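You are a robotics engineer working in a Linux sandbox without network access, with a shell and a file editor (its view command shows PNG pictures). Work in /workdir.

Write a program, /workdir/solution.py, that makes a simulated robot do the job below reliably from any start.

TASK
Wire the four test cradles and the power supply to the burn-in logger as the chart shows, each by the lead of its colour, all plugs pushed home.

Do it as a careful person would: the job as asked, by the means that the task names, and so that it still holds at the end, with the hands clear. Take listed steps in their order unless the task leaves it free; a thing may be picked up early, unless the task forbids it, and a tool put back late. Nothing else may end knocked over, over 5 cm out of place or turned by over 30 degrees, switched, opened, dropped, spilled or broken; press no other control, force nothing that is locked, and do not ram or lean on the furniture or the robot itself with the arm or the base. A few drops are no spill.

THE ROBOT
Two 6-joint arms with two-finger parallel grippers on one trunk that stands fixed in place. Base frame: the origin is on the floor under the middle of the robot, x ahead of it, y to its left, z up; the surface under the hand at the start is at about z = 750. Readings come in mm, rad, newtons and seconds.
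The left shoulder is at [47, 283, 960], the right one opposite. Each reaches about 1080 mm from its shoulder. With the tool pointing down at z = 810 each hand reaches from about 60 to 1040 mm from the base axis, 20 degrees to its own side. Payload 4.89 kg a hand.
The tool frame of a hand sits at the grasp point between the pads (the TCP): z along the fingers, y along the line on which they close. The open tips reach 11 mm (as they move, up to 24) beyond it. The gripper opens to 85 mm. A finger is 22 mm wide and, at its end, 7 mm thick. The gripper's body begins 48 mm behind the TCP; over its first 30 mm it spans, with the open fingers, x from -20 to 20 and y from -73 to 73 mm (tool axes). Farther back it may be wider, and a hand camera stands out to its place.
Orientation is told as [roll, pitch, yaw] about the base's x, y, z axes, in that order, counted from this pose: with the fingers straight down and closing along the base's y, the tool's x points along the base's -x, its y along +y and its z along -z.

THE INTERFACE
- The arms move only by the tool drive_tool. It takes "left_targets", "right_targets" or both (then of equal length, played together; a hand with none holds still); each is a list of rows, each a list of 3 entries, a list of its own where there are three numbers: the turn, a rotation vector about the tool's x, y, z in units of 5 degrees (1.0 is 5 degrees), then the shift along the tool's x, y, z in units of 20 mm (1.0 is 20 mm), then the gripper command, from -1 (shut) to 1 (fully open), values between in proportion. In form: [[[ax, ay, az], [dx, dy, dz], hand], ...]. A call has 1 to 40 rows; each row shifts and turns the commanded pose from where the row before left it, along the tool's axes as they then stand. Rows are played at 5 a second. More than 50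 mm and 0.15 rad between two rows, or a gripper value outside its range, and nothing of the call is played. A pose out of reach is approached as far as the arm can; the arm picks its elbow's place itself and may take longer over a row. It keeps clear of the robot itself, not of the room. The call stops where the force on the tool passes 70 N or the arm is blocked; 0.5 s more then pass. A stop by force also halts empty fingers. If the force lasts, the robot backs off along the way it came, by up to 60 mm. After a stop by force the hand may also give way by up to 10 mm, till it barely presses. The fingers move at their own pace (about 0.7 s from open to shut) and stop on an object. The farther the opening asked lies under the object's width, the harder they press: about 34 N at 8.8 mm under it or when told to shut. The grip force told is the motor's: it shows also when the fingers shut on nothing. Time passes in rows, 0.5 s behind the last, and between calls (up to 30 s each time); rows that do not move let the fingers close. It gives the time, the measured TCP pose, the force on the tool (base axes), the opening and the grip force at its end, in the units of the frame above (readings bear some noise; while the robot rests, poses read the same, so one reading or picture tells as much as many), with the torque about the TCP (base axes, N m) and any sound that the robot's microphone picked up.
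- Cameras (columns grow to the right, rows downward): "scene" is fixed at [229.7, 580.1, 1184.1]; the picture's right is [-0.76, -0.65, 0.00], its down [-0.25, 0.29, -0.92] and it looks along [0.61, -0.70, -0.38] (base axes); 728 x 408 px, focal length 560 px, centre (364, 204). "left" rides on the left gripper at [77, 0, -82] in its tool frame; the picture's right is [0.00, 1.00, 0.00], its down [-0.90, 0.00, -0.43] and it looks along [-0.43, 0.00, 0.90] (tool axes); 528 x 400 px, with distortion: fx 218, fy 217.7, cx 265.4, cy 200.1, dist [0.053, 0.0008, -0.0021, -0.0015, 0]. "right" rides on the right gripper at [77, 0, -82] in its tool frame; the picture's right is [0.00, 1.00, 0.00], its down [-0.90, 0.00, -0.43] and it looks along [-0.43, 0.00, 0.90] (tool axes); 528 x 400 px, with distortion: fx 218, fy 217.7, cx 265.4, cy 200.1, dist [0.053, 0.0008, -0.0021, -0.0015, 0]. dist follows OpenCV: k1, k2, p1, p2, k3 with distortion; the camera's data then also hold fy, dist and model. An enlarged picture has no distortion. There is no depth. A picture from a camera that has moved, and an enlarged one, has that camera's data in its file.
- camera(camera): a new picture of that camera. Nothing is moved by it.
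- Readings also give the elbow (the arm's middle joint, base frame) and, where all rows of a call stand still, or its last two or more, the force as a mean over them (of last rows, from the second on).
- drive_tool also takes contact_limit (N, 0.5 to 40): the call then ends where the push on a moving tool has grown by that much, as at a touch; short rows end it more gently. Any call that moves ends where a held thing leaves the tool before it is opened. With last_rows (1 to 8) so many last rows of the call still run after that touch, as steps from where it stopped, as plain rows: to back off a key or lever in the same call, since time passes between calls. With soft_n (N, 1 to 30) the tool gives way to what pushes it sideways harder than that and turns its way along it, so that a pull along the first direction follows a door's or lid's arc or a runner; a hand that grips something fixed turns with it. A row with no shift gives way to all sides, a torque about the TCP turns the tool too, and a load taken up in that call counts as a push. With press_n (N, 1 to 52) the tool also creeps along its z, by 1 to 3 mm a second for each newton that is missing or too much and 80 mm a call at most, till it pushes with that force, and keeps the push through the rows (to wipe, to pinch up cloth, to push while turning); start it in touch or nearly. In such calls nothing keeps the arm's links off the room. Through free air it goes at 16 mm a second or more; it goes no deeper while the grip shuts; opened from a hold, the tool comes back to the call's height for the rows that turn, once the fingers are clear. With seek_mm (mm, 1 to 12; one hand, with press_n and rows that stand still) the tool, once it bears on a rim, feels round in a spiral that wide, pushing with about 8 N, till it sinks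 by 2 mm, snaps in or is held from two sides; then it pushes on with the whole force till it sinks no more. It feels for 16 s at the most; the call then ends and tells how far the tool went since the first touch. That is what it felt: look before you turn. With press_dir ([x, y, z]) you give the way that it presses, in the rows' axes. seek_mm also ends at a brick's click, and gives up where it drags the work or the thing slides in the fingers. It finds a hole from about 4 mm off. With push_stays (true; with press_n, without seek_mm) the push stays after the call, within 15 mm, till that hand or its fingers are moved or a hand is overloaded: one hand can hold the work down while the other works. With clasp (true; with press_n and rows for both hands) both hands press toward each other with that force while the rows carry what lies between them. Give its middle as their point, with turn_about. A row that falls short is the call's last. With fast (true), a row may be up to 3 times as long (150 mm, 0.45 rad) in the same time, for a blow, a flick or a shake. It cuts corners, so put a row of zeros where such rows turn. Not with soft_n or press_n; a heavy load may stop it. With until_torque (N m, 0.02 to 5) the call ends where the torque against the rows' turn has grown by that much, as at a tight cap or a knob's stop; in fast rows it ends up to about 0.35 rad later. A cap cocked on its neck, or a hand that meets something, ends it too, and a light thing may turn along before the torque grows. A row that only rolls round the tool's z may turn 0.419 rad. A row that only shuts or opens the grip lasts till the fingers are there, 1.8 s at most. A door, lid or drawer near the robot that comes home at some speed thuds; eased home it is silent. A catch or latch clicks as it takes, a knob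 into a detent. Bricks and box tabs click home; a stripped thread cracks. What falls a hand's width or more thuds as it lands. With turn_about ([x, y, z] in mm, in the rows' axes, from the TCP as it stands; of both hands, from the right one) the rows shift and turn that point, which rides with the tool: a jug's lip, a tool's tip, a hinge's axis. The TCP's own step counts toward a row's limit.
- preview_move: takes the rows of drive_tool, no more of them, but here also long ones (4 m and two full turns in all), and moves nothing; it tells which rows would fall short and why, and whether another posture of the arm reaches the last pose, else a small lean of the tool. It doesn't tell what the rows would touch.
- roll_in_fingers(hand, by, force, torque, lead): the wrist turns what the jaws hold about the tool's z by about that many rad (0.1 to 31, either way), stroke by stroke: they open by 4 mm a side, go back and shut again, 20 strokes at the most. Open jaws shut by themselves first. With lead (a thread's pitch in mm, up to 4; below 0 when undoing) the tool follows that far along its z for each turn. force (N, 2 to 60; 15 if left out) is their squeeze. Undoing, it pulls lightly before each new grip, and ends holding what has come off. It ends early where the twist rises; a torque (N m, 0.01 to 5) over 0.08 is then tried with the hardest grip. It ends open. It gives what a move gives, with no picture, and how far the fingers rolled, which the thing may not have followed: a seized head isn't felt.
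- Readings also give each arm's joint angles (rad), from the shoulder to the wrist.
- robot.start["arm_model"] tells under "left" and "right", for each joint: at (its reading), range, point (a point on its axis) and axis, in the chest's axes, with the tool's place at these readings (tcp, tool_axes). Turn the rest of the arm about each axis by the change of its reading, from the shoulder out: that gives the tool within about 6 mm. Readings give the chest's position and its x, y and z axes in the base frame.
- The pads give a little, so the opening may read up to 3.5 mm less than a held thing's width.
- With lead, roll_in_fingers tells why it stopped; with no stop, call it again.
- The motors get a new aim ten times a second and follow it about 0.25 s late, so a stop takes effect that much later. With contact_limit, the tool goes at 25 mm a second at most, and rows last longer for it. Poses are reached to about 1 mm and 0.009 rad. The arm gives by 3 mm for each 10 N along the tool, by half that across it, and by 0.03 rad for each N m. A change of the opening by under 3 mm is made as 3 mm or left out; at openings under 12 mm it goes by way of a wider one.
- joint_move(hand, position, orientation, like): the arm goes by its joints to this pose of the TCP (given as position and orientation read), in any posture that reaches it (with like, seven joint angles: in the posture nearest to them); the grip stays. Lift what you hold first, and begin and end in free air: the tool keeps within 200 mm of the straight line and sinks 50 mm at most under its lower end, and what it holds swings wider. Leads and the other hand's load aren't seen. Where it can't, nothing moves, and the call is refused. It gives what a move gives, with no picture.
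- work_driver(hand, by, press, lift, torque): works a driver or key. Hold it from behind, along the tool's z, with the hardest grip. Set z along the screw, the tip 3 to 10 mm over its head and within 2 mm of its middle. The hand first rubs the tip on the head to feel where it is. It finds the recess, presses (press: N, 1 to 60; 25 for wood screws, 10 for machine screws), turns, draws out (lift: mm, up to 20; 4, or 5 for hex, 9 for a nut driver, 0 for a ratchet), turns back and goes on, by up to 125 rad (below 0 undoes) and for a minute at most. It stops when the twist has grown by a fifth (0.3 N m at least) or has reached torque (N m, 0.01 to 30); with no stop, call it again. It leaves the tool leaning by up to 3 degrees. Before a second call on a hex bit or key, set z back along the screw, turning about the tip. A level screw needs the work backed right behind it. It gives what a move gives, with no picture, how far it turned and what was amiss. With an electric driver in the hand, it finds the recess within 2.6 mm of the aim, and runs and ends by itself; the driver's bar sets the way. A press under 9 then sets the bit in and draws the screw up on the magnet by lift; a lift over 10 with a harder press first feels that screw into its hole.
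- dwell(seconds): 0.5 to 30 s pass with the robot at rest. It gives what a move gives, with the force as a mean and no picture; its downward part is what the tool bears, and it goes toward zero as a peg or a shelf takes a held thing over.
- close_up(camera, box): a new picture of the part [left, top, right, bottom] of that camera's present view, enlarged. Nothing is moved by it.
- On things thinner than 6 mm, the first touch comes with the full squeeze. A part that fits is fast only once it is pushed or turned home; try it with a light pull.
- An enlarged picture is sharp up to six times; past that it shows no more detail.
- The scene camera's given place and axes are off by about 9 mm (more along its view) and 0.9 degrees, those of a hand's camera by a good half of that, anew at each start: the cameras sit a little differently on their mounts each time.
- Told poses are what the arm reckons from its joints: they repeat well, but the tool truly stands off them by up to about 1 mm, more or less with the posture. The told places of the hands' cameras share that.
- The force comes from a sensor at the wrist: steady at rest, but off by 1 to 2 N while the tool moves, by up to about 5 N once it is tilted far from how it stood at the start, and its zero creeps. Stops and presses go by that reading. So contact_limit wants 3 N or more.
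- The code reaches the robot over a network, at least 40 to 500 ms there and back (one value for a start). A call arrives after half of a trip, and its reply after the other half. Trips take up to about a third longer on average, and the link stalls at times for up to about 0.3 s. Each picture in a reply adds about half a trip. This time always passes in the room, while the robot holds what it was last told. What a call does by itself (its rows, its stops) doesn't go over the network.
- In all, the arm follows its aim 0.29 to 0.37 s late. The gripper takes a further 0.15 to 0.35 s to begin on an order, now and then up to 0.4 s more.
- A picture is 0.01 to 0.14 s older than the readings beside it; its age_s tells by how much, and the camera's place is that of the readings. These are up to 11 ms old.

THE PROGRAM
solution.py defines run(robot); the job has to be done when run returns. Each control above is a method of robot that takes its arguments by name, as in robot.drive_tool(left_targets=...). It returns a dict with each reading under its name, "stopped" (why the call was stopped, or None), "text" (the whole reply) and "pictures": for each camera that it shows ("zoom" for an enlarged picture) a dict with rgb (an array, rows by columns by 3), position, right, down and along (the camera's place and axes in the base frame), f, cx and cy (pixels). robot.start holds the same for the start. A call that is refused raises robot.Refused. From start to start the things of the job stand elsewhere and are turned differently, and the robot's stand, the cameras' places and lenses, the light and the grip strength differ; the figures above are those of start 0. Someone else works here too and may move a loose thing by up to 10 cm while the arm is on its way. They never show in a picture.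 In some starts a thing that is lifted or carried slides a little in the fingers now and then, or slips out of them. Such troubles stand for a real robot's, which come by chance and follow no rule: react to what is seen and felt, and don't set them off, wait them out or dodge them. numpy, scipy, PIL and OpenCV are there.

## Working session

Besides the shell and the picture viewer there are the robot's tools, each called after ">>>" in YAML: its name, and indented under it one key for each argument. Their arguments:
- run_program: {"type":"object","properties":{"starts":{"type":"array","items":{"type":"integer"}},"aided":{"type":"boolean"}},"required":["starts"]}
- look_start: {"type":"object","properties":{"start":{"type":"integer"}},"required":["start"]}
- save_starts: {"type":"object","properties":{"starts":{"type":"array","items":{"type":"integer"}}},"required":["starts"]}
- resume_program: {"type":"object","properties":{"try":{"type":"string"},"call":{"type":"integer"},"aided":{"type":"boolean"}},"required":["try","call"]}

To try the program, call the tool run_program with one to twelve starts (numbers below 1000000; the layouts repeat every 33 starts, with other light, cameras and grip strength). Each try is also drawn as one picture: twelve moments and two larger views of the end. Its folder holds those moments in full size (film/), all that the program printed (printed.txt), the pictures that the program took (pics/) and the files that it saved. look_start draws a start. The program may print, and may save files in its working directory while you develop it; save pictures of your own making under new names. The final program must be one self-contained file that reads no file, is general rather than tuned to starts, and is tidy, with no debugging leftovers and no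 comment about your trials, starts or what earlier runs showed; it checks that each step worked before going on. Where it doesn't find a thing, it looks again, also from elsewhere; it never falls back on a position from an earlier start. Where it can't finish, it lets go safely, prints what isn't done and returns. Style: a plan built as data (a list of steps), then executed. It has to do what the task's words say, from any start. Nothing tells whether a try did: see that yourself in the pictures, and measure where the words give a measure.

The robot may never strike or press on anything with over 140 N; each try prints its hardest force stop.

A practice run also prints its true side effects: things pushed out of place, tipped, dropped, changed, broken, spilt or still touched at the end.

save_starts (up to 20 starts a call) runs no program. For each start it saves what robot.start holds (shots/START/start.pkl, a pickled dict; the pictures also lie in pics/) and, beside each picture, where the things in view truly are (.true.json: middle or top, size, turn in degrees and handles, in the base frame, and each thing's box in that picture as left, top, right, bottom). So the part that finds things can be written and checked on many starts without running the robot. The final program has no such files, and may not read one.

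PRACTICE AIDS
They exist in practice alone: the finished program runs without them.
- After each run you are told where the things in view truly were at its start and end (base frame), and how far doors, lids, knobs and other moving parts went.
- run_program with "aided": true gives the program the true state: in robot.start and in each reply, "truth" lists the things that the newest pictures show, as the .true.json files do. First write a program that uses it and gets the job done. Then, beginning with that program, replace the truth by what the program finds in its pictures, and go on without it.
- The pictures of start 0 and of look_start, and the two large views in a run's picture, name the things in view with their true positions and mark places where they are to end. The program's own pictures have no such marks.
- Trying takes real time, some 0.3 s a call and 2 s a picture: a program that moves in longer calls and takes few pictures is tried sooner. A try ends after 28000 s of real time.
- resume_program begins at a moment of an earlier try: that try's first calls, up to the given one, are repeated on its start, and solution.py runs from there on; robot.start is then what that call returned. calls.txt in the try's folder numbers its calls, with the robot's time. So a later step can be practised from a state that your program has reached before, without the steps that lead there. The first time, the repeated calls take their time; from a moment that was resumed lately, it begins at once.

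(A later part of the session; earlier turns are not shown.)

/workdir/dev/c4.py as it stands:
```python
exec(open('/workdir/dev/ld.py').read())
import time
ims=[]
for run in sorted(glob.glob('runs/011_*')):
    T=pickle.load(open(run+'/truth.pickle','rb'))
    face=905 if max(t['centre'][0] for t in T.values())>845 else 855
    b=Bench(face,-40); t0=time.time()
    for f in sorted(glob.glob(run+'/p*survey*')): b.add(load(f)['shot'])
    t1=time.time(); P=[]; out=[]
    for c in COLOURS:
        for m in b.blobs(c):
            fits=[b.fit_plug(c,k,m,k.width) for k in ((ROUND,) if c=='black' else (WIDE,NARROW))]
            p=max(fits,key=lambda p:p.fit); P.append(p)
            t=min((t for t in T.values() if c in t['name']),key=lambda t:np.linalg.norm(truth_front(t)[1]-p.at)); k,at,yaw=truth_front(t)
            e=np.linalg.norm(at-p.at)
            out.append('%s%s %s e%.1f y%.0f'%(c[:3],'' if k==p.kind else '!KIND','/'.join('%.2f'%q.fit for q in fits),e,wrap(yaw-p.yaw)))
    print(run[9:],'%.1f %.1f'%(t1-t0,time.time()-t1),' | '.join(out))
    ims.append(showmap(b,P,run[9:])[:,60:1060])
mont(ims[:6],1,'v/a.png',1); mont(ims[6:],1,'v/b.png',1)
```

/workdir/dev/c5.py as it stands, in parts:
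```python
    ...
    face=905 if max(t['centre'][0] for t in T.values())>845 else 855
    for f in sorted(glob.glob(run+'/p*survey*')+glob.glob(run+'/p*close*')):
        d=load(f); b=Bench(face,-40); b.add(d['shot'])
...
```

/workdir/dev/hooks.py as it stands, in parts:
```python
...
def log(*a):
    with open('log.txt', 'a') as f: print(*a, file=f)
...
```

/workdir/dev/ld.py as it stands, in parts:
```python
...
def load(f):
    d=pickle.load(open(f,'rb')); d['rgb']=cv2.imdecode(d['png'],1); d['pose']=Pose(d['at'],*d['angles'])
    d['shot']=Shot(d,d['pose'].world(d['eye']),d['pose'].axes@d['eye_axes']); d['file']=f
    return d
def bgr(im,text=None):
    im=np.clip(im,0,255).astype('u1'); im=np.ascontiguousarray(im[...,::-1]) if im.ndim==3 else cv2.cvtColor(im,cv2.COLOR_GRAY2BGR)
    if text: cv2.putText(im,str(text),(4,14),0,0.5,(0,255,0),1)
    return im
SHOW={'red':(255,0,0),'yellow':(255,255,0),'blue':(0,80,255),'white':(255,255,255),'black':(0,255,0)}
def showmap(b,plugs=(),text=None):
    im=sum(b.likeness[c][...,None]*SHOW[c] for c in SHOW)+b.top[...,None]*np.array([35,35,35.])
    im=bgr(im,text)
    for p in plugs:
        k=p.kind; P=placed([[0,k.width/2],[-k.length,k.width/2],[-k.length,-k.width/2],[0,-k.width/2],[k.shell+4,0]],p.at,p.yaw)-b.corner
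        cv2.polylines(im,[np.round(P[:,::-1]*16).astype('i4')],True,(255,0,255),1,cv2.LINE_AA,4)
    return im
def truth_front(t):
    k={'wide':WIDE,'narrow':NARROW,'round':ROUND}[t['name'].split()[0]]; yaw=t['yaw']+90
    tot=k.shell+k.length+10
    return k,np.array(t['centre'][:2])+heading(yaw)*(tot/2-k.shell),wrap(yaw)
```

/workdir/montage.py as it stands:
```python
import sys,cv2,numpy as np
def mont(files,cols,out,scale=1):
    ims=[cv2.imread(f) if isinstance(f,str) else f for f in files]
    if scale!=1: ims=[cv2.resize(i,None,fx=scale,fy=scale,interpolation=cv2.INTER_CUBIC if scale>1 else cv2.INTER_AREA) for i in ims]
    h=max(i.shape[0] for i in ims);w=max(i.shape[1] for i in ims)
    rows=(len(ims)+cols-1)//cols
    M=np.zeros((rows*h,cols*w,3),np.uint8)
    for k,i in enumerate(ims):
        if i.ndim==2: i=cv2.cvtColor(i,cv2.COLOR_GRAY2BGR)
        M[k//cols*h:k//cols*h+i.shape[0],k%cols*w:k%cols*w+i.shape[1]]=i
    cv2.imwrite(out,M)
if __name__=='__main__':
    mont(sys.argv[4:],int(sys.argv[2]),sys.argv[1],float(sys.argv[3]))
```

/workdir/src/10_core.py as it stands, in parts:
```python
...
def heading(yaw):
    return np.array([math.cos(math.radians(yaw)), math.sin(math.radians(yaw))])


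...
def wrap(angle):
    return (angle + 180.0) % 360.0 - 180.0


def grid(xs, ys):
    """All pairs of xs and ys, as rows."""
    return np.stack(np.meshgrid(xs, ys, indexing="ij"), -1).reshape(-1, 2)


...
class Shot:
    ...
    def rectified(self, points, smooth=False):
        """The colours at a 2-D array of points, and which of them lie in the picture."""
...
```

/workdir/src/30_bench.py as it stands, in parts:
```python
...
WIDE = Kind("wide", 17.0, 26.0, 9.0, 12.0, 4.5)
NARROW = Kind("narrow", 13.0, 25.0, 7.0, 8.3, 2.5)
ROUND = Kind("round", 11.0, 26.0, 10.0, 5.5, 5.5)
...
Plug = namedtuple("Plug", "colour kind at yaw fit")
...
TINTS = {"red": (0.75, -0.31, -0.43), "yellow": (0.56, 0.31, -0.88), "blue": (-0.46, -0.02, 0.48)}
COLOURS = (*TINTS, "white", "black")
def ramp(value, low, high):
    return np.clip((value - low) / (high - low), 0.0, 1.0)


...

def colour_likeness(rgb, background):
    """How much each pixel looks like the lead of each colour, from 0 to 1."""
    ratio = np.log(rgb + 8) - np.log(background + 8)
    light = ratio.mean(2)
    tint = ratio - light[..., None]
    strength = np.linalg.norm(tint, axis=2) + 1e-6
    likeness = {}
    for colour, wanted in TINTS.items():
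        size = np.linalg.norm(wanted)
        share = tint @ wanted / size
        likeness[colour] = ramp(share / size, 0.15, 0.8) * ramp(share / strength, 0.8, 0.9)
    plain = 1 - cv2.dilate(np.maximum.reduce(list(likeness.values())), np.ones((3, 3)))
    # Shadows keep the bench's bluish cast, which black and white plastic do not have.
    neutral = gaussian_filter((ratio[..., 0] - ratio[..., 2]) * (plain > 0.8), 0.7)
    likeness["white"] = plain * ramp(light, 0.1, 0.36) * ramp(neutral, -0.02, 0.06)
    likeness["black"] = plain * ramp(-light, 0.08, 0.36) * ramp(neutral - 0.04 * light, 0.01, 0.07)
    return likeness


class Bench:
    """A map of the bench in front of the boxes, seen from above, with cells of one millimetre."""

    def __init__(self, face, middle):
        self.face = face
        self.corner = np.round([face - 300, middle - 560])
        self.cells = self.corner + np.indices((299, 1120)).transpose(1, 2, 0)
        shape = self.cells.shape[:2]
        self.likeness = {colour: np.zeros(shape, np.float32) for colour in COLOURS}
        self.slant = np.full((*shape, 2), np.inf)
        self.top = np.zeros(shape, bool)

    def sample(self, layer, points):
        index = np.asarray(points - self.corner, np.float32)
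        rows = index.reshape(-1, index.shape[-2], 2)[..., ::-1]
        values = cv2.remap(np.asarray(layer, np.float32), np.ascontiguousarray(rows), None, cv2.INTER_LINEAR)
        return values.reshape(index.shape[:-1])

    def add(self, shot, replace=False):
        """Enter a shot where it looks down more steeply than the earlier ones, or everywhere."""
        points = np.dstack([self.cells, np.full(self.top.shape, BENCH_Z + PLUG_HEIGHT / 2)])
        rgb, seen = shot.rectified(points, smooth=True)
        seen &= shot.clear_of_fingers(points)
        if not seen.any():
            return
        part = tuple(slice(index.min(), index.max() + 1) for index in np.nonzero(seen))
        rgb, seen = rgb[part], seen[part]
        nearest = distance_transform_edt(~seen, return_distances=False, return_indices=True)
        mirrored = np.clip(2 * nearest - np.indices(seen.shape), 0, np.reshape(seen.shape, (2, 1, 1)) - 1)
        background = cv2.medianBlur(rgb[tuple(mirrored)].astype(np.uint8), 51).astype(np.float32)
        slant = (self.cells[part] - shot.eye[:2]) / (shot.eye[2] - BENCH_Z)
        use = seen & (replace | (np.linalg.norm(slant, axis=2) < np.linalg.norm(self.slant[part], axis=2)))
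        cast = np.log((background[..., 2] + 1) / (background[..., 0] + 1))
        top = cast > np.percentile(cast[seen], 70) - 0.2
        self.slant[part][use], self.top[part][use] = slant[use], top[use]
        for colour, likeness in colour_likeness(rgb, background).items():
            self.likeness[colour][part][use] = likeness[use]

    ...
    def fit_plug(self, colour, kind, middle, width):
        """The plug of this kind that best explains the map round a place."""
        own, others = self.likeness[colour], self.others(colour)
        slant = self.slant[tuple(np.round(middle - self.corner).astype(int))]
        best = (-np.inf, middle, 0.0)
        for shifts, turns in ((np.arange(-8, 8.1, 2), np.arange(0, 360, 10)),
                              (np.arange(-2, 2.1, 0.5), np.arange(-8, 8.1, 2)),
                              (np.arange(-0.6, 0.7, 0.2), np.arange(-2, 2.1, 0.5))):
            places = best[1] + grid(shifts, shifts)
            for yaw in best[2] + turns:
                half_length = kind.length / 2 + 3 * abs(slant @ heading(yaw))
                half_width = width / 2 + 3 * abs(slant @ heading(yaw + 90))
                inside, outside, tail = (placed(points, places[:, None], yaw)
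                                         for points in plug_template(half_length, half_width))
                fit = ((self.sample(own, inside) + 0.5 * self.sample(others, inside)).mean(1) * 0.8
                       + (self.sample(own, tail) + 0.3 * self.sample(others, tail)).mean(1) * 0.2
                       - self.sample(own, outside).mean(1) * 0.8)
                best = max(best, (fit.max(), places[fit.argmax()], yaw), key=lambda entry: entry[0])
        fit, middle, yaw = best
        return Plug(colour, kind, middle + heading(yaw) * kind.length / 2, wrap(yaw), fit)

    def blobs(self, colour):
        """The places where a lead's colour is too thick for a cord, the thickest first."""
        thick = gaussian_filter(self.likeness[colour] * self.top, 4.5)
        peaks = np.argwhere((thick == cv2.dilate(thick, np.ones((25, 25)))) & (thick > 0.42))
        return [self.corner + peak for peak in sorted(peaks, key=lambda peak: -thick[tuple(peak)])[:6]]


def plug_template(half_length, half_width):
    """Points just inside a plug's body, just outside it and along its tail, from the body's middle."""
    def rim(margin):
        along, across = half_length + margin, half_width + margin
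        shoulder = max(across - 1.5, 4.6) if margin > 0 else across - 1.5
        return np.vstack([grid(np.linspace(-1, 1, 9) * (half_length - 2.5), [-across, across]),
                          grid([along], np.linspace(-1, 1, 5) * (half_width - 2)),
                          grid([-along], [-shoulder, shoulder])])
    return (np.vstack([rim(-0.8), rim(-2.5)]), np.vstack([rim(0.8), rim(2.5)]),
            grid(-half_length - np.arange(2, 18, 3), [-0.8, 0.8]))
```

```bash
cd /workdir && python - <<'E'
s=open('/workdir/src/30_bench.py').read()
a=s.index("def colour_likeness"); b=s.index("class Bench")
s=s[:a]+'''def disc(diameter):
    return cv2.getStructuringElement(cv2.MORPH_ELLIPSE, (diameter, diameter))


def bluishness(rgb):
    return np.log((rgb[..., 2] + 8) / (rgb[..., 0] + 8))


def bare_bench(rgb, seen):
    """The picture as it would look without the leads."""
    cast = bluishness(rgb)
    coloured = (abs(cast - np.median(cast[seen])) > 0.45).astype(np.uint8)
    plain = seen & (cv2.dilate(coloured, disc(5)) == 0)
    nearest = distance_transform_edt(~plain, return_distances=False, return_indices=True)
    mirrored = np.clip(2 * nearest - np.indices(seen.shape), 0, np.reshape(seen.shape, (2, 1, 1)) - 1)
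    source = np.where(plain[tuple(mirrored)], mirrored, nearest)
    return cv2.medianBlur(rgb[tuple(source)].astype(np.uint8), 51).astype(np.float32)


def colour_likeness(rgb, background):
    """How much each pixel looks like the lead of each colour, from 0 to 1."""
    ratio = np.log(rgb + 8) - np.log(background + 8)
    light = ratio.mean(2)
    tint = ratio - light[..., None]
    strength = np.linalg.norm(tint, axis=2) + 1e-6
    likeness = {}
    for colour, wanted in TINTS.items():
        size = np.linalg.norm(wanted)
        share = tint @ wanted / size
        likeness[colour] = ramp(share / size, 0.15, 0.8) * ramp(share / strength, 0.8, 0.9)
    plain = 1 - cv2.dilate(np.maximum.reduce(list(likeness.values())), disc(3))
    # Shadows keep the bench's bluish cast, which black and white plastic do not have.
    neutral = gaussian_filter((ratio[..., 0] - ratio[..., 2]) * (plain > 0.8), 0.8)
    likeness["white"] = plain * ramp(light, 0.1, 0.36) * ramp(neutral, -0.02, 0.06)
    dark = np.where((plain < 0.5) | (likeness["white"] > 0.5), -1.0, light)
    streak = cv2.morphologyEx(dark, cv2.MORPH_BLACKHAT, disc(11))
    likeness["black"] = plain * ramp(-light, 0.08, 0.36) * np.maximum(
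        ramp(neutral - 0.04 * light, 0.01, 0.07), ramp(streak, 0.18, 0.33))
    return likeness


'''+s[b:]
a=s.index("        nearest = distance_transform_edt(~seen"); b=s.index("        slant = (self.cells[part]")
s=s[:a]+"        background = bare_bench(rgb, seen)\n"+s[b:]
s=s.replace("cast = np.log((background[..., 2] + 1) / (background[..., 0] + 1))","cast = bluishness(background)").replace("top = cast > np.percentile(cast[seen], 70) - 0.2","top = cast > np.percentile(cast[seen], 70) - 0.19")
s=s.replace("for points in plug_template(half_length, half_width))","for points in plug_template(half_length, half_width, colour != \"white\"))")
s=s.replace("0.5 * self.sample(others, inside)","0.4 * self.sample(others, inside)")
s=s.replace("thick = gaussian_filter(self.likeness[colour] * self.top, 4.5)","inner = cv2.erode(self.top.astype(np.uint8), np.ones((1, 41)))\n        thick = gaussian_filter(self.likeness[colour], 4.5) * inner")
a=s.index("def plug_template")
s=s[:a]+'''def plug_template(half_length, half_width, shell_differs):
    """Points just inside a plug's body, just outside it and along its tail, from the body's middle."""
    def rim(margin):
        along, across = half_length + margin, half_width + margin
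        shoulder = np.linspace(4.4, max(half_width - 1.5, 4.4), 3)
        parts = [grid(np.linspace(-1, 1, 9) * (half_length - 2.5), [-across, across]),
                 grid([-along], np.append(shoulder, -shoulder))]
        if margin < 0 or shell_differs:
            parts.append(grid([along], np.linspace(-1, 1, 5) * (half_width - 2)))
        return np.vstack(parts)
    return (np.vstack([rim(-0.8), rim(-2.5)]), np.vstack([rim(0.8), rim(2.5)]),
            grid(-half_length - np.arange(2, 18, 3), [-0.8, 0.8]))


'''
open('/workdir/src/30_bench.py','w').write(s)
E
cat > dev/c7.py <<'E'
exec(open('/workdir/dev/ld.py').read())
R=[];bad=[]
for run in sorted(glob.glob('runs/011_*')):
    T=pickle.load(open(run+'/truth.pickle','rb'))
    face=905 if max(t['centre'][0] for t in T.values())>845 else 855
    for f in sorted(glob.glob(run+'/p*close*')):
        d=load(f); b=Bench(face,-40); b.add(d['shot']); t=T[f.split('close_')[1][:-5].replace('-',' ')]; c=t['name'].split()[1]
        k,at,yaw=truth_front(t)
        fits=[b.fit_plug(c,kk,m,kk.width) for m in b.blobs(c) for kk in ((ROUND,) if c=='black' else (WIDE,NARROW))]
        p=max(fits,key=lambda p:p.fit) if fits else Plug(c,k,at+50,0,0)
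        e=(p.at-at)@np.array([heading(yaw),heading(yaw+90)]).T
        R.append((c,*e,wrap(p.yaw-yaw),p.fit))
        if abs(e).max()>1.5 or abs(R[-1][3])>2.5 or p.kind!=k or p.fit<0.7:
            print(f[14:],e,R[-1][3],'%.2f'%p.fit,p.kind==k,t['centre'][2]); i,j=(at-b.corner).astype(int); sl=np.s_[max(0,i-40):i+40,j-55:j+55]
            im,_=d['shot'].rectified(np.dstack([b.cells,np.full(b.top.shape,754.5)]))
            bad+=[cv2.resize(bgr(im)[sl],None,fx=2,fy=2),cv2.resize(showmap(b,[p])[sl],None,fx=2,fy=2)]
for c in COLOURS:
    A=np.array([r[1:] for r in R if r[0]==c]); print(c,np.median(A,0),A.std(0))
mont(bad,6,'v/a.png',1)
E
python dev/c7.py; python dev/c4.py | tr '|' '\n' | grep -E "KIND|e[0-9]{2,}|bla|y-?[0-9]{2,}" | cut -c1-50 | tr '\n' '|'
```

```text
101/p043_close_wide-red-plug_r.pk [-0.44 -1.69] 0.5 0.94 True 754.0
103/p041_close_round-black-plugR_r.pk [0.77 3.04] 2.5 0.65 True 754.0
110/p028_close_narrow-blue-plug_l.pk [-2.21  0.8 ] 0.5 0.90 True 754.0
110/p041_close_wide-red-plug_r.pk [-1.71  0.79] 0.5 0.93 True 754.0
115/p043_close_round-black-plugR_r.pk [-4.35  0.01] -2.5 0.53 True 754.0
120/p043_close_round-black-plugR_r.pk [ 1.5  -1.04] -2.5 0.64 True 754.0
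125/p026_close_wide-white-plug_l.pk [-1.61 -0.66] -0.5 0.96 True 754.0
131/p028_close_round-black-plugL_l.pk [-0.21 -0.31] -0.5 0.69 True 754.0
155/p032_close_round-black-plugL_l.pk [-1.7   0.73] 1.0 0.69 True 754.0
155/p043_close_round-black-plugR_r.pk [0.3 0.3] 0.0 0.68 True 754.0
26/p024_close_wide-yellow-plug_l.pk [-1.52 -0.55] 0.5 0.89 True 754.0
26/p028_close_round-black-plugL_l.pk [-0.51 -1.57] -2.5 0.68 True 754.0
26/p030_close_narrow-red-plug_l.pk [-1.73 -0.54] 0.0 0.88 True 755.0
red [-0.41  0.01  0.    0.93] [0.64 0.68 0.38 0.03]
yellow [-0.42  0.14  0.    0.92] [0.65 0.46 0.68 0.02]
blue [-0.3   0.06  0.    0.91] [0.6  0.54 0.55 0.02]
white [-0.39  0.1   0.    0.97] [0.6  0.62 0.52 0.01]
black [-0.21 -0.01 -0.5   0.78] [1.07 0.91 1.24 0.08]
 red 0.36/0.41 e67.3 y-170 | yel!KIND 0.25/0.30 e283.5 y-172 | yel!KIND 0.26/0.29 e336.7 y-12 | whi!KIND 0.27/0.30 e287.9 y-16 | whi 0.26/0.30 e269.2 y-13 | bla 0.76 e6.0 y-0 | bla 0.79 e6.1 y-1| red!KIND 0.43/0.46 e88.5 y-14 | bla 0.75 e3.0 y2 | bla 0.67 e1.9 y0 | bla 0.60 e81.7 y1| yel!KIND 0.23/0.26 e258.0 y-160 | bla 0.82 e1.5 y0 | bla 0.69 e4.5 y0 | bla 0.29 e227.5 y-9 | bla 0.41 e226.4 y-6| red 0.47/0.49 e13.6 y-10 | red 0.42/0.50 e123.1 y8 | red 0.34/0.39 e110.9 y-162 | red!KIND 0.32/0.37 e146.6 y-10 | bla 0.79 e5.7 y-0 | bla 0.73 e3.6 y-1 | bla 0.44 e193.1 y-8 | bla 0.46 e79.2 y10| bla 0.88 e2.4 y-0 | bla 0.78 e3.4 y-1| red 0.41/0.49 e164.9 y-19 | red 0.37/0.50 e161.8 y-20 | blu!KIND 0.38/0.46 e130.7 y-179 | bla 0.84 e1.7 y-0 | bla 0.84 e2.9 y0 | bla 0.42 e120.2 y-173 | bla 0.40 e176.9 y-14| red 0.38/0.44 e115.8 y-5 | red 0.47/0.49 e167.6 y170 | red!KIND 0.44/0.47 e69.9 y8 | bla 0.80 e1.1 y-0 | bla 0.76 e5.1 y0 | bla 0.52 e228.4 y164 | bla 0.43 e68.0 y174 | bla 0.41 e73.2 y168| red!KIND 0.49/0.44 e217.6 y179 | bla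 0.90 e1.4 y-0 | bla 0.76 e3.8 y0 | bla 0.46 e80.1 y171 | bla 0.44 e122.0 y20| bla 0.75 e1.9 y2 | bla 0.76 e3.7 y1 | bla 0.44 e104.8 y-173 | bla 0.44 e105.7 y-4 | bla 0.47 e137.0 y8| red!KIND 0.71/0.67 e0.3 y2 | red 0.36/0.43 e80.7 y169 | yel!KIND 0.30/0.37 e144.8 y8 | blu!KIND 0.71/0.75 e1.4 y-2 | blu 0.38/0.36 e128.6 y175 | bla 0.76 e1.9 y0 | bla 0.72 e4.0 y0 | bla 0.40 e164.9 y-6 | bla 0.48 e153.1 y-170 | bla 0.39 e71.6 y-171 | bla 0.55 e102.0 y-4| bla 0.81 e4.0 y0 | bla 0.80 e0.6 y0 | bla 0.46 e113.2 y-16| red 0.41/0.44 e187.3 y-19 | yel!KIND 0.22/0.26 e172.0 y-168 | bla 0.86 e1.2 y-0 | bla 0.71 e4.6 y0 | bla 0.38 e124.4 y-6 | bla 0.46 e76.9 y170|
```

View /workdir/v/b.png

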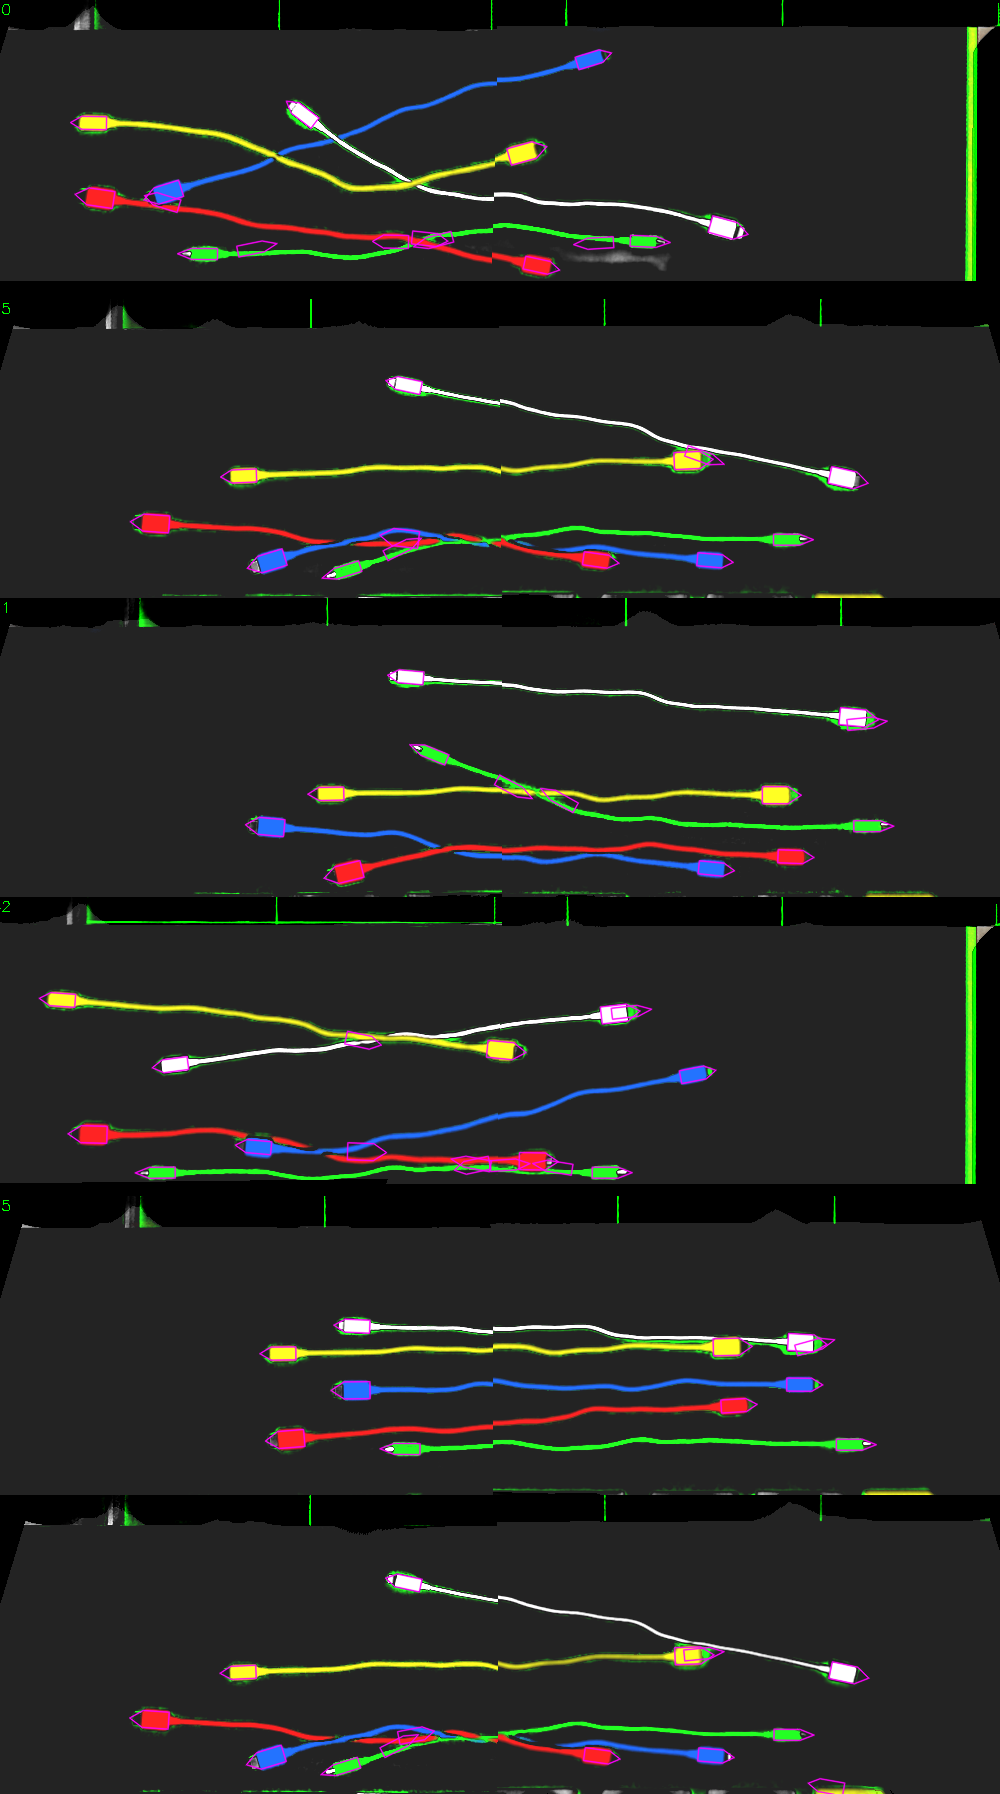

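View /workdir/v/a.png

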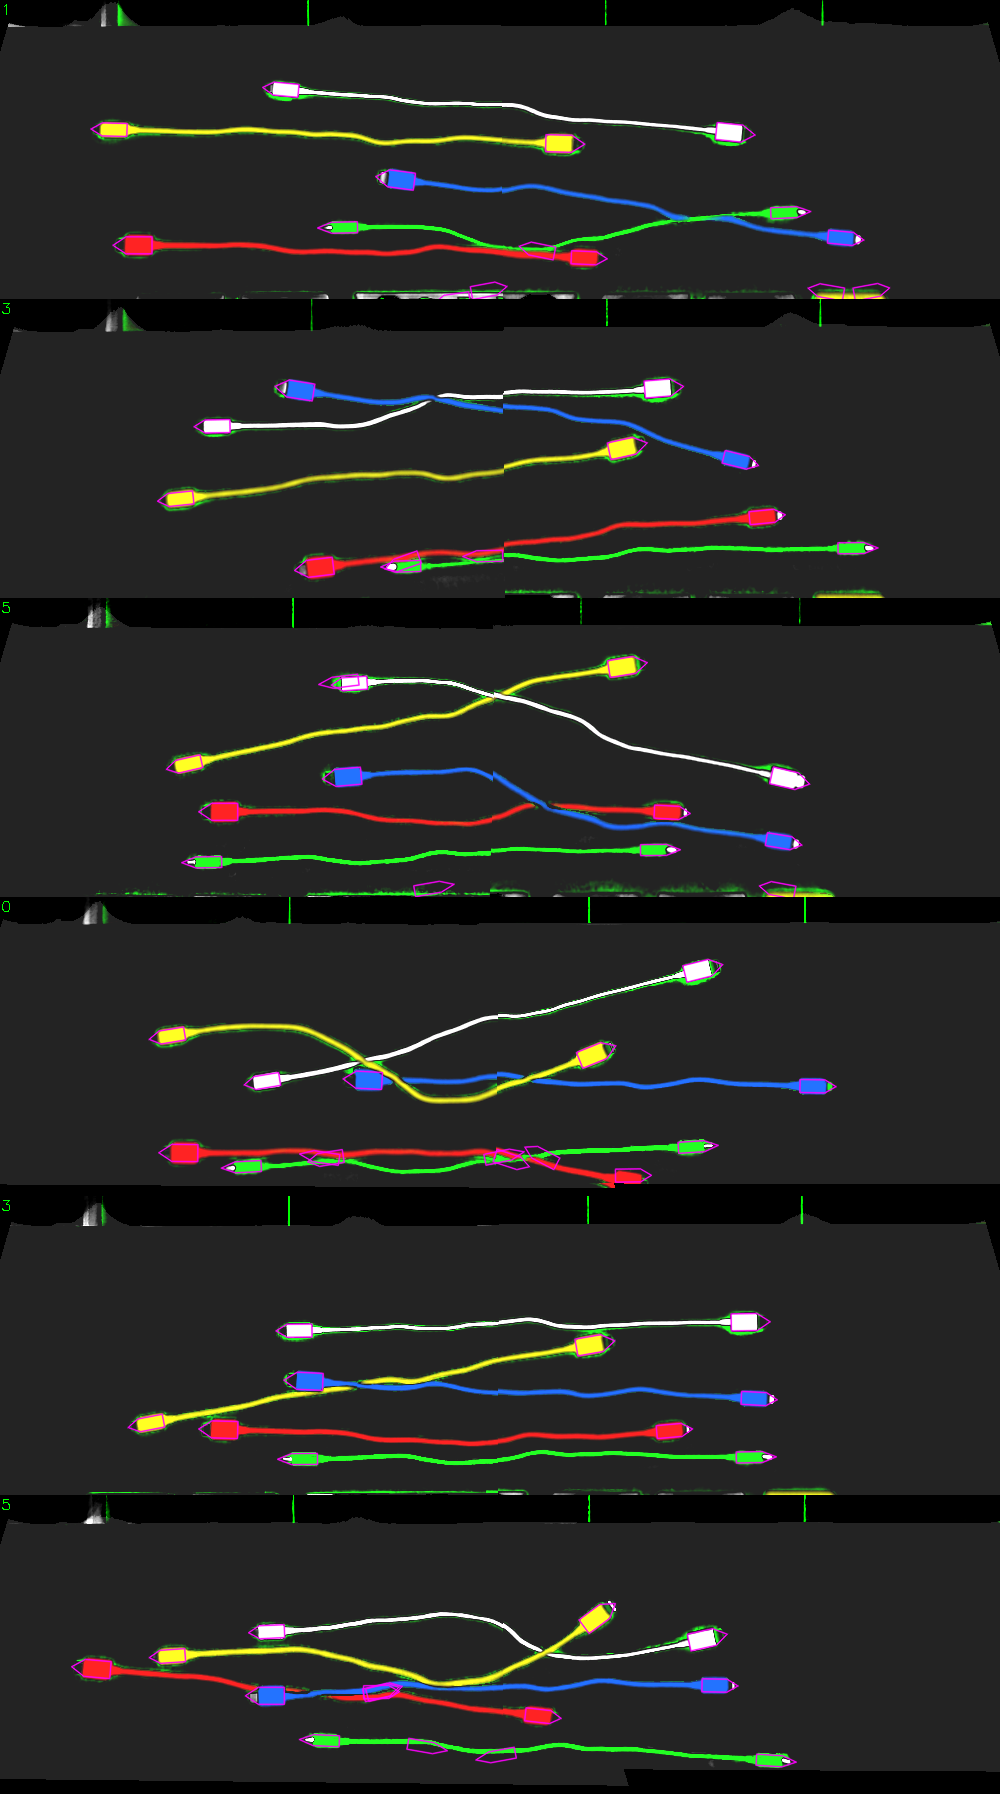

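```bash
cd /workdir && python dev/c7.py >/dev/null; cp v/a.png v/c.png
```

```text
(no output)
```

View /workdir/v/c.png

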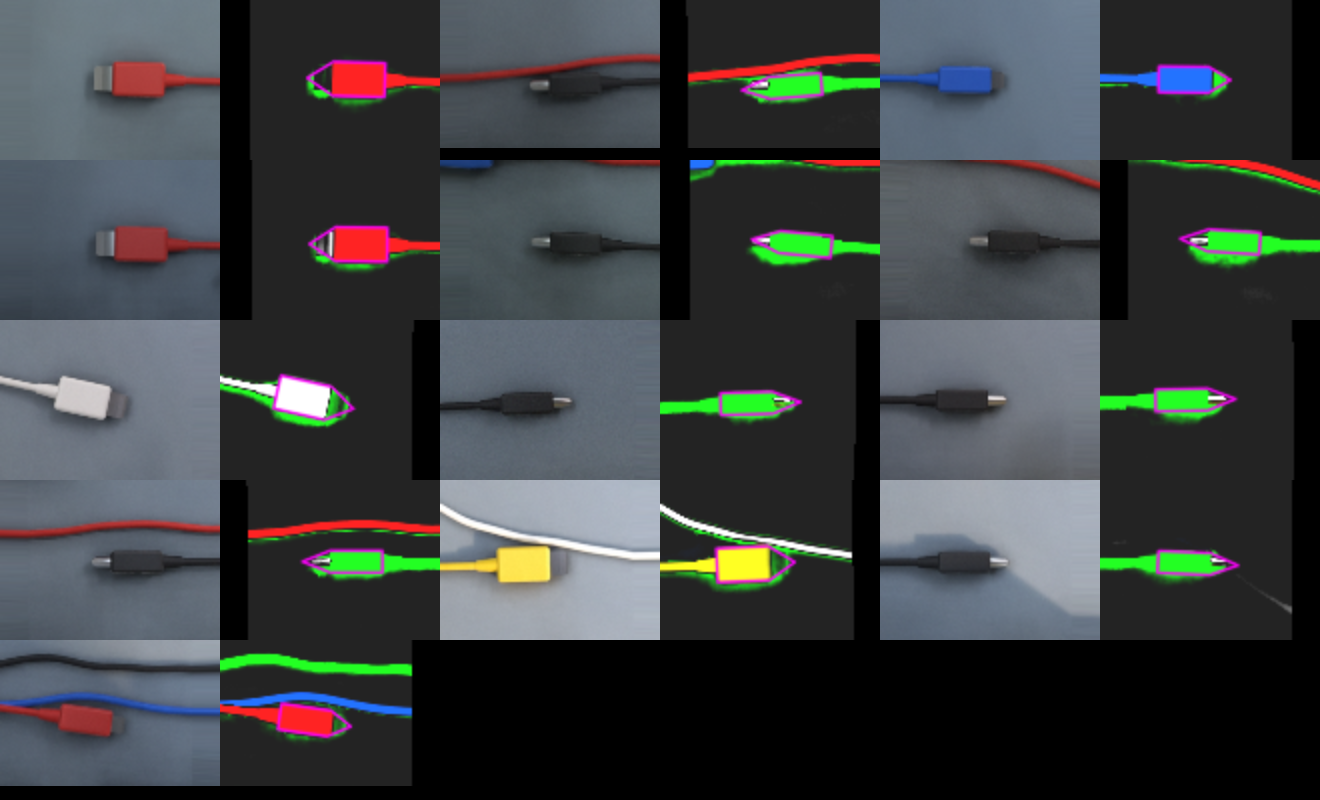

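```bash
cd /workdir && python - <<'E'
s=open('/workdir/src/30_bench.py').read()
a=s.index("    plain = 1 - cv2.dilate(np.maximum"); b=s.index("class Bench")
s=s[:a]+'''    plain = 1 - cv2.dilate(ramp(strength, 0.2, 0.35), disc(3))
    # Shadows keep the bench's bluish cast, which black and white plastic do not have.
    neutral = gaussian_filter((bluishness(background) - bluishness(rgb)) * (plain > 0.8), 0.6)
    likeness["white"] = plain * ramp(light, 0.1, 0.36) * ramp(neutral, -0.02, 0.06)
    black = ramp(neutral, 0.025, 0.08)
    if not close:
        taken = cv2.dilate(((plain < 0.5) | (likeness["white"] > 0.5)).astype(np.uint8), disc(3))
        streak = cv2.morphologyEx(np.where(taken, -1.0, light), cv2.MORPH_BLACKHAT, disc(11))
        black = np.maximum(black, ramp(streak, 0.2, 0.35))
    likeness["black"] = plain * ramp(-light, 0.08, 0.36) * black
    likeness["blend"] = ramp(strength, 0.2, 0.45) * (1 - np.maximum.reduce(list(likeness.values())))
    return likeness


'''+s[b:]
s=s.replace("def colour_likeness(rgb, background):","def colour_likeness(rgb, background, close):").replace("colour_likeness(rgb, background).items()","colour_likeness(rgb, background, close).items()").replace("replace=False","close=False").replace("(replace |","(close |")
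s=s.replace("return np.log((rgb[..., 2] + 8) / (rgb[..., 0] + 8))","return np.log((rgb[..., 2] + 1) / (rgb[..., 0] + 1))").replace("> 0.45).astype","> 0.5).astype").replace("70) - 0.19","70) - 0.2")
s=s.replace("for colour in COLOURS}\n        self.slant","for colour in (*COLOURS, \"blend\")}\n        self.slant")
open('/workdir/src/30_bench.py','w').write(s)
E
sed -i "s/b.add(d\['shot'\])/b.add(d['shot'],True)/" dev/c7.py; sed -i "s/'black':(0,255,0)}/'black':(0,255,0),'blend':(160,0,160)}/" dev/ld.py;  python dev/c4.py | tr '|' '\n' | grep -E "KIND|e[0-9]{2,}|bla|y-?[0-9]{2,}" | cut -c1-50 | tr '\n' '|'; python dev/c7.py
```

```text
 red 0.37/0.42 e65.3 y-172 | yel!KIND 0.28/0.34 e283.2 y-173 | yel!KIND 0.31/0.34 e345.3 y10 | whi!KIND 0.26/0.30 e287.9 y-16 | whi 0.25/0.30 e269.4 y-13 | bla 0.69 e5.9 y-0 | bla 0.64 e7.0 y-0| red!KIND 0.44/0.49 e86.0 y-14 | bla 0.59 e2.4 y2 | bla 0.52 e0.4 y3| yel!KIND 0.27/0.29 e257.7 y-160 | bla 0.69 e1.3 y-0 | bla 0.48 e3.3 y2| red 0.49/0.50 e13.6 y-12 | red 0.44/0.49 e123.0 y7 | red 0.36/0.41 e110.9 y-162 | red!KIND 0.35/0.38 e151.7 y8 | bla 0.80 e5.8 y-0 | bla 0.56 e4.6 y0| bla 0.87 e3.1 y2 | bla 0.62 e3.6 y-0| red 0.43/0.52 e165.0 y-20 | red 0.39/0.53 e160.4 y-20 | blu!KIND 0.39/0.47 e130.7 y-179 | bla 0.81 e3.4 y-1 | bla 0.75 e1.6 y-1 | bla 0.41 e115.0 y-174| red 0.38/0.46 e115.9 y-4 | red 0.49/0.50 e167.8 y170 | red!KIND 0.46/0.50 e71.0 y8 | bla 0.79 e0.7 y-2 | bla 0.62 e5.8 y-1| red!KIND 0.49/0.46 e218.4 y178 | bla 0.88 e1.4 y-0 | bla 0.68 e3.2 y1| bla 0.68 e2.3 y2 | bla 0.72 e4.9 y1 | bla 0.41 e108.2 y10| red!KIND 0.75/0.70 e0.2 y2 | red 0.38/0.44 e80.7 y170 | yel!KIND 0.34/0.42 e144.8 y8 | blu!KIND 0.75/0.76 e1.4 y-2 | blu 0.40/0.38 e128.7 y175 | bla 0.64 e2.9 y1 | bla 0.59 e3.4 y2 | bla 0.42 e164.1 y-8| bla 0.76 e3.8 y1 | bla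 0.75 e0.5 y2| red 0.40/0.46 e187.1 y-20 | yel!KIND 0.28/0.31 e171.9 y-168 | bla 0.77 e1.7 y0 | bla 0.49 e7.2 y-2|103/p041_close_round-black-plugR_r.pk [1.07 2.83] 2.5 0.84 True 754.0
110/p028_close_narrow-blue-plug_l.pk [-2.21  0.8 ] 0.5 0.90 True 754.0
110/p041_close_wide-red-plug_r.pk [-1.71  0.79] 0.5 0.93 True 754.0
120/p041_close_wide-red-plug_r.pk [-0.46 -1.51] 0.0 0.95 True 754.0
120/p043_close_round-black-plugR_r.pk [ 1.8  -0.51] -1.5 0.85 True 754.0
125/p026_close_wide-white-plug_l.pk [-1.61 -0.66] -0.5 0.96 True 754.0
26/p024_close_wide-yellow-plug_l.pk [-1.52 -0.55] 0.5 0.90 True 754.0
26/p030_close_narrow-red-plug_l.pk [-1.73 -0.54] 0.0 0.88 True 755.0
red [-0.41 -0.01  0.    0.93] [0.64 0.67 0.42 0.03]
yellow [-0.42  0.17  0.    0.92] [0.66 0.46 0.67 0.02]
blue [-0.3   0.03  0.    0.91] [0.6  0.54 0.63 0.03]
white [-0.39  0.08  0.    0.97] [0.59 0.62 0.51 0.01]
black [ 0.19 -0.11  0.    0.88] [0.6  0.87 0.87 0.04]
```

View /workdir/v/a.png

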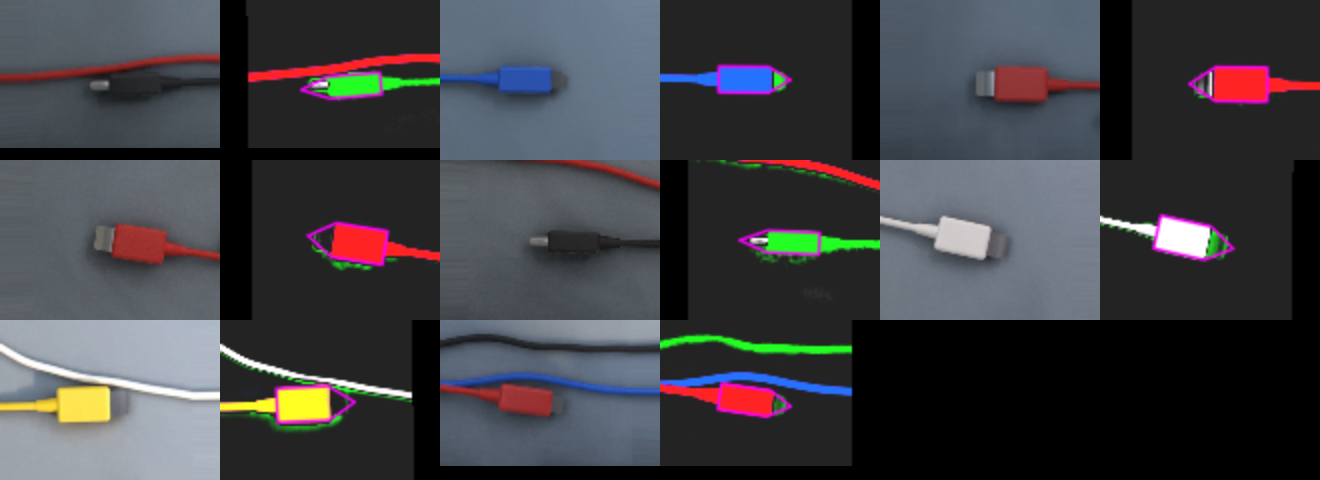

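```bash
cd /workdir && sed -i 's/        black = np.maximum(black, ramp(streak, 0.2, 0.35))/        black = np.maximum(ramp(neutral - 0.08 * light, 0.02, 0.08), ramp(streak, 0.2, 0.35))/' src/30_bench.py && cat > dev/s1.py <<'E'
exec(open('/workdir/dev/ld.py').read())
ims=[]
for st in (101,26,120,131,142):
    run='runs/011_start%d'%st
    T=pickle.load(open(run+'/truth.pickle','rb'))
    face=905 if max(t['centre'][0] for t in T.values())>845 else 855
    for f in sorted(glob.glob(run+'/p*row*'))[:2]+glob.glob(run+'/p*chart*'):
        d=load(f); s=d['shot']
        ys=s.eye[1]+np.arange(160,-160,-.5); zs=np.arange(825,745,-.5)
        Z,Y=np.meshgrid(zs,ys,indexing='ij')
        im,ok=s.rectified(np.dstack([np.full(Z.shape,face),Y,Z])); ims.append(bgr(im*ok[...,None],st))
mont(ims,2,'v/a.png',1)
E
python dev/s1.py
```

```text
(no output)
```

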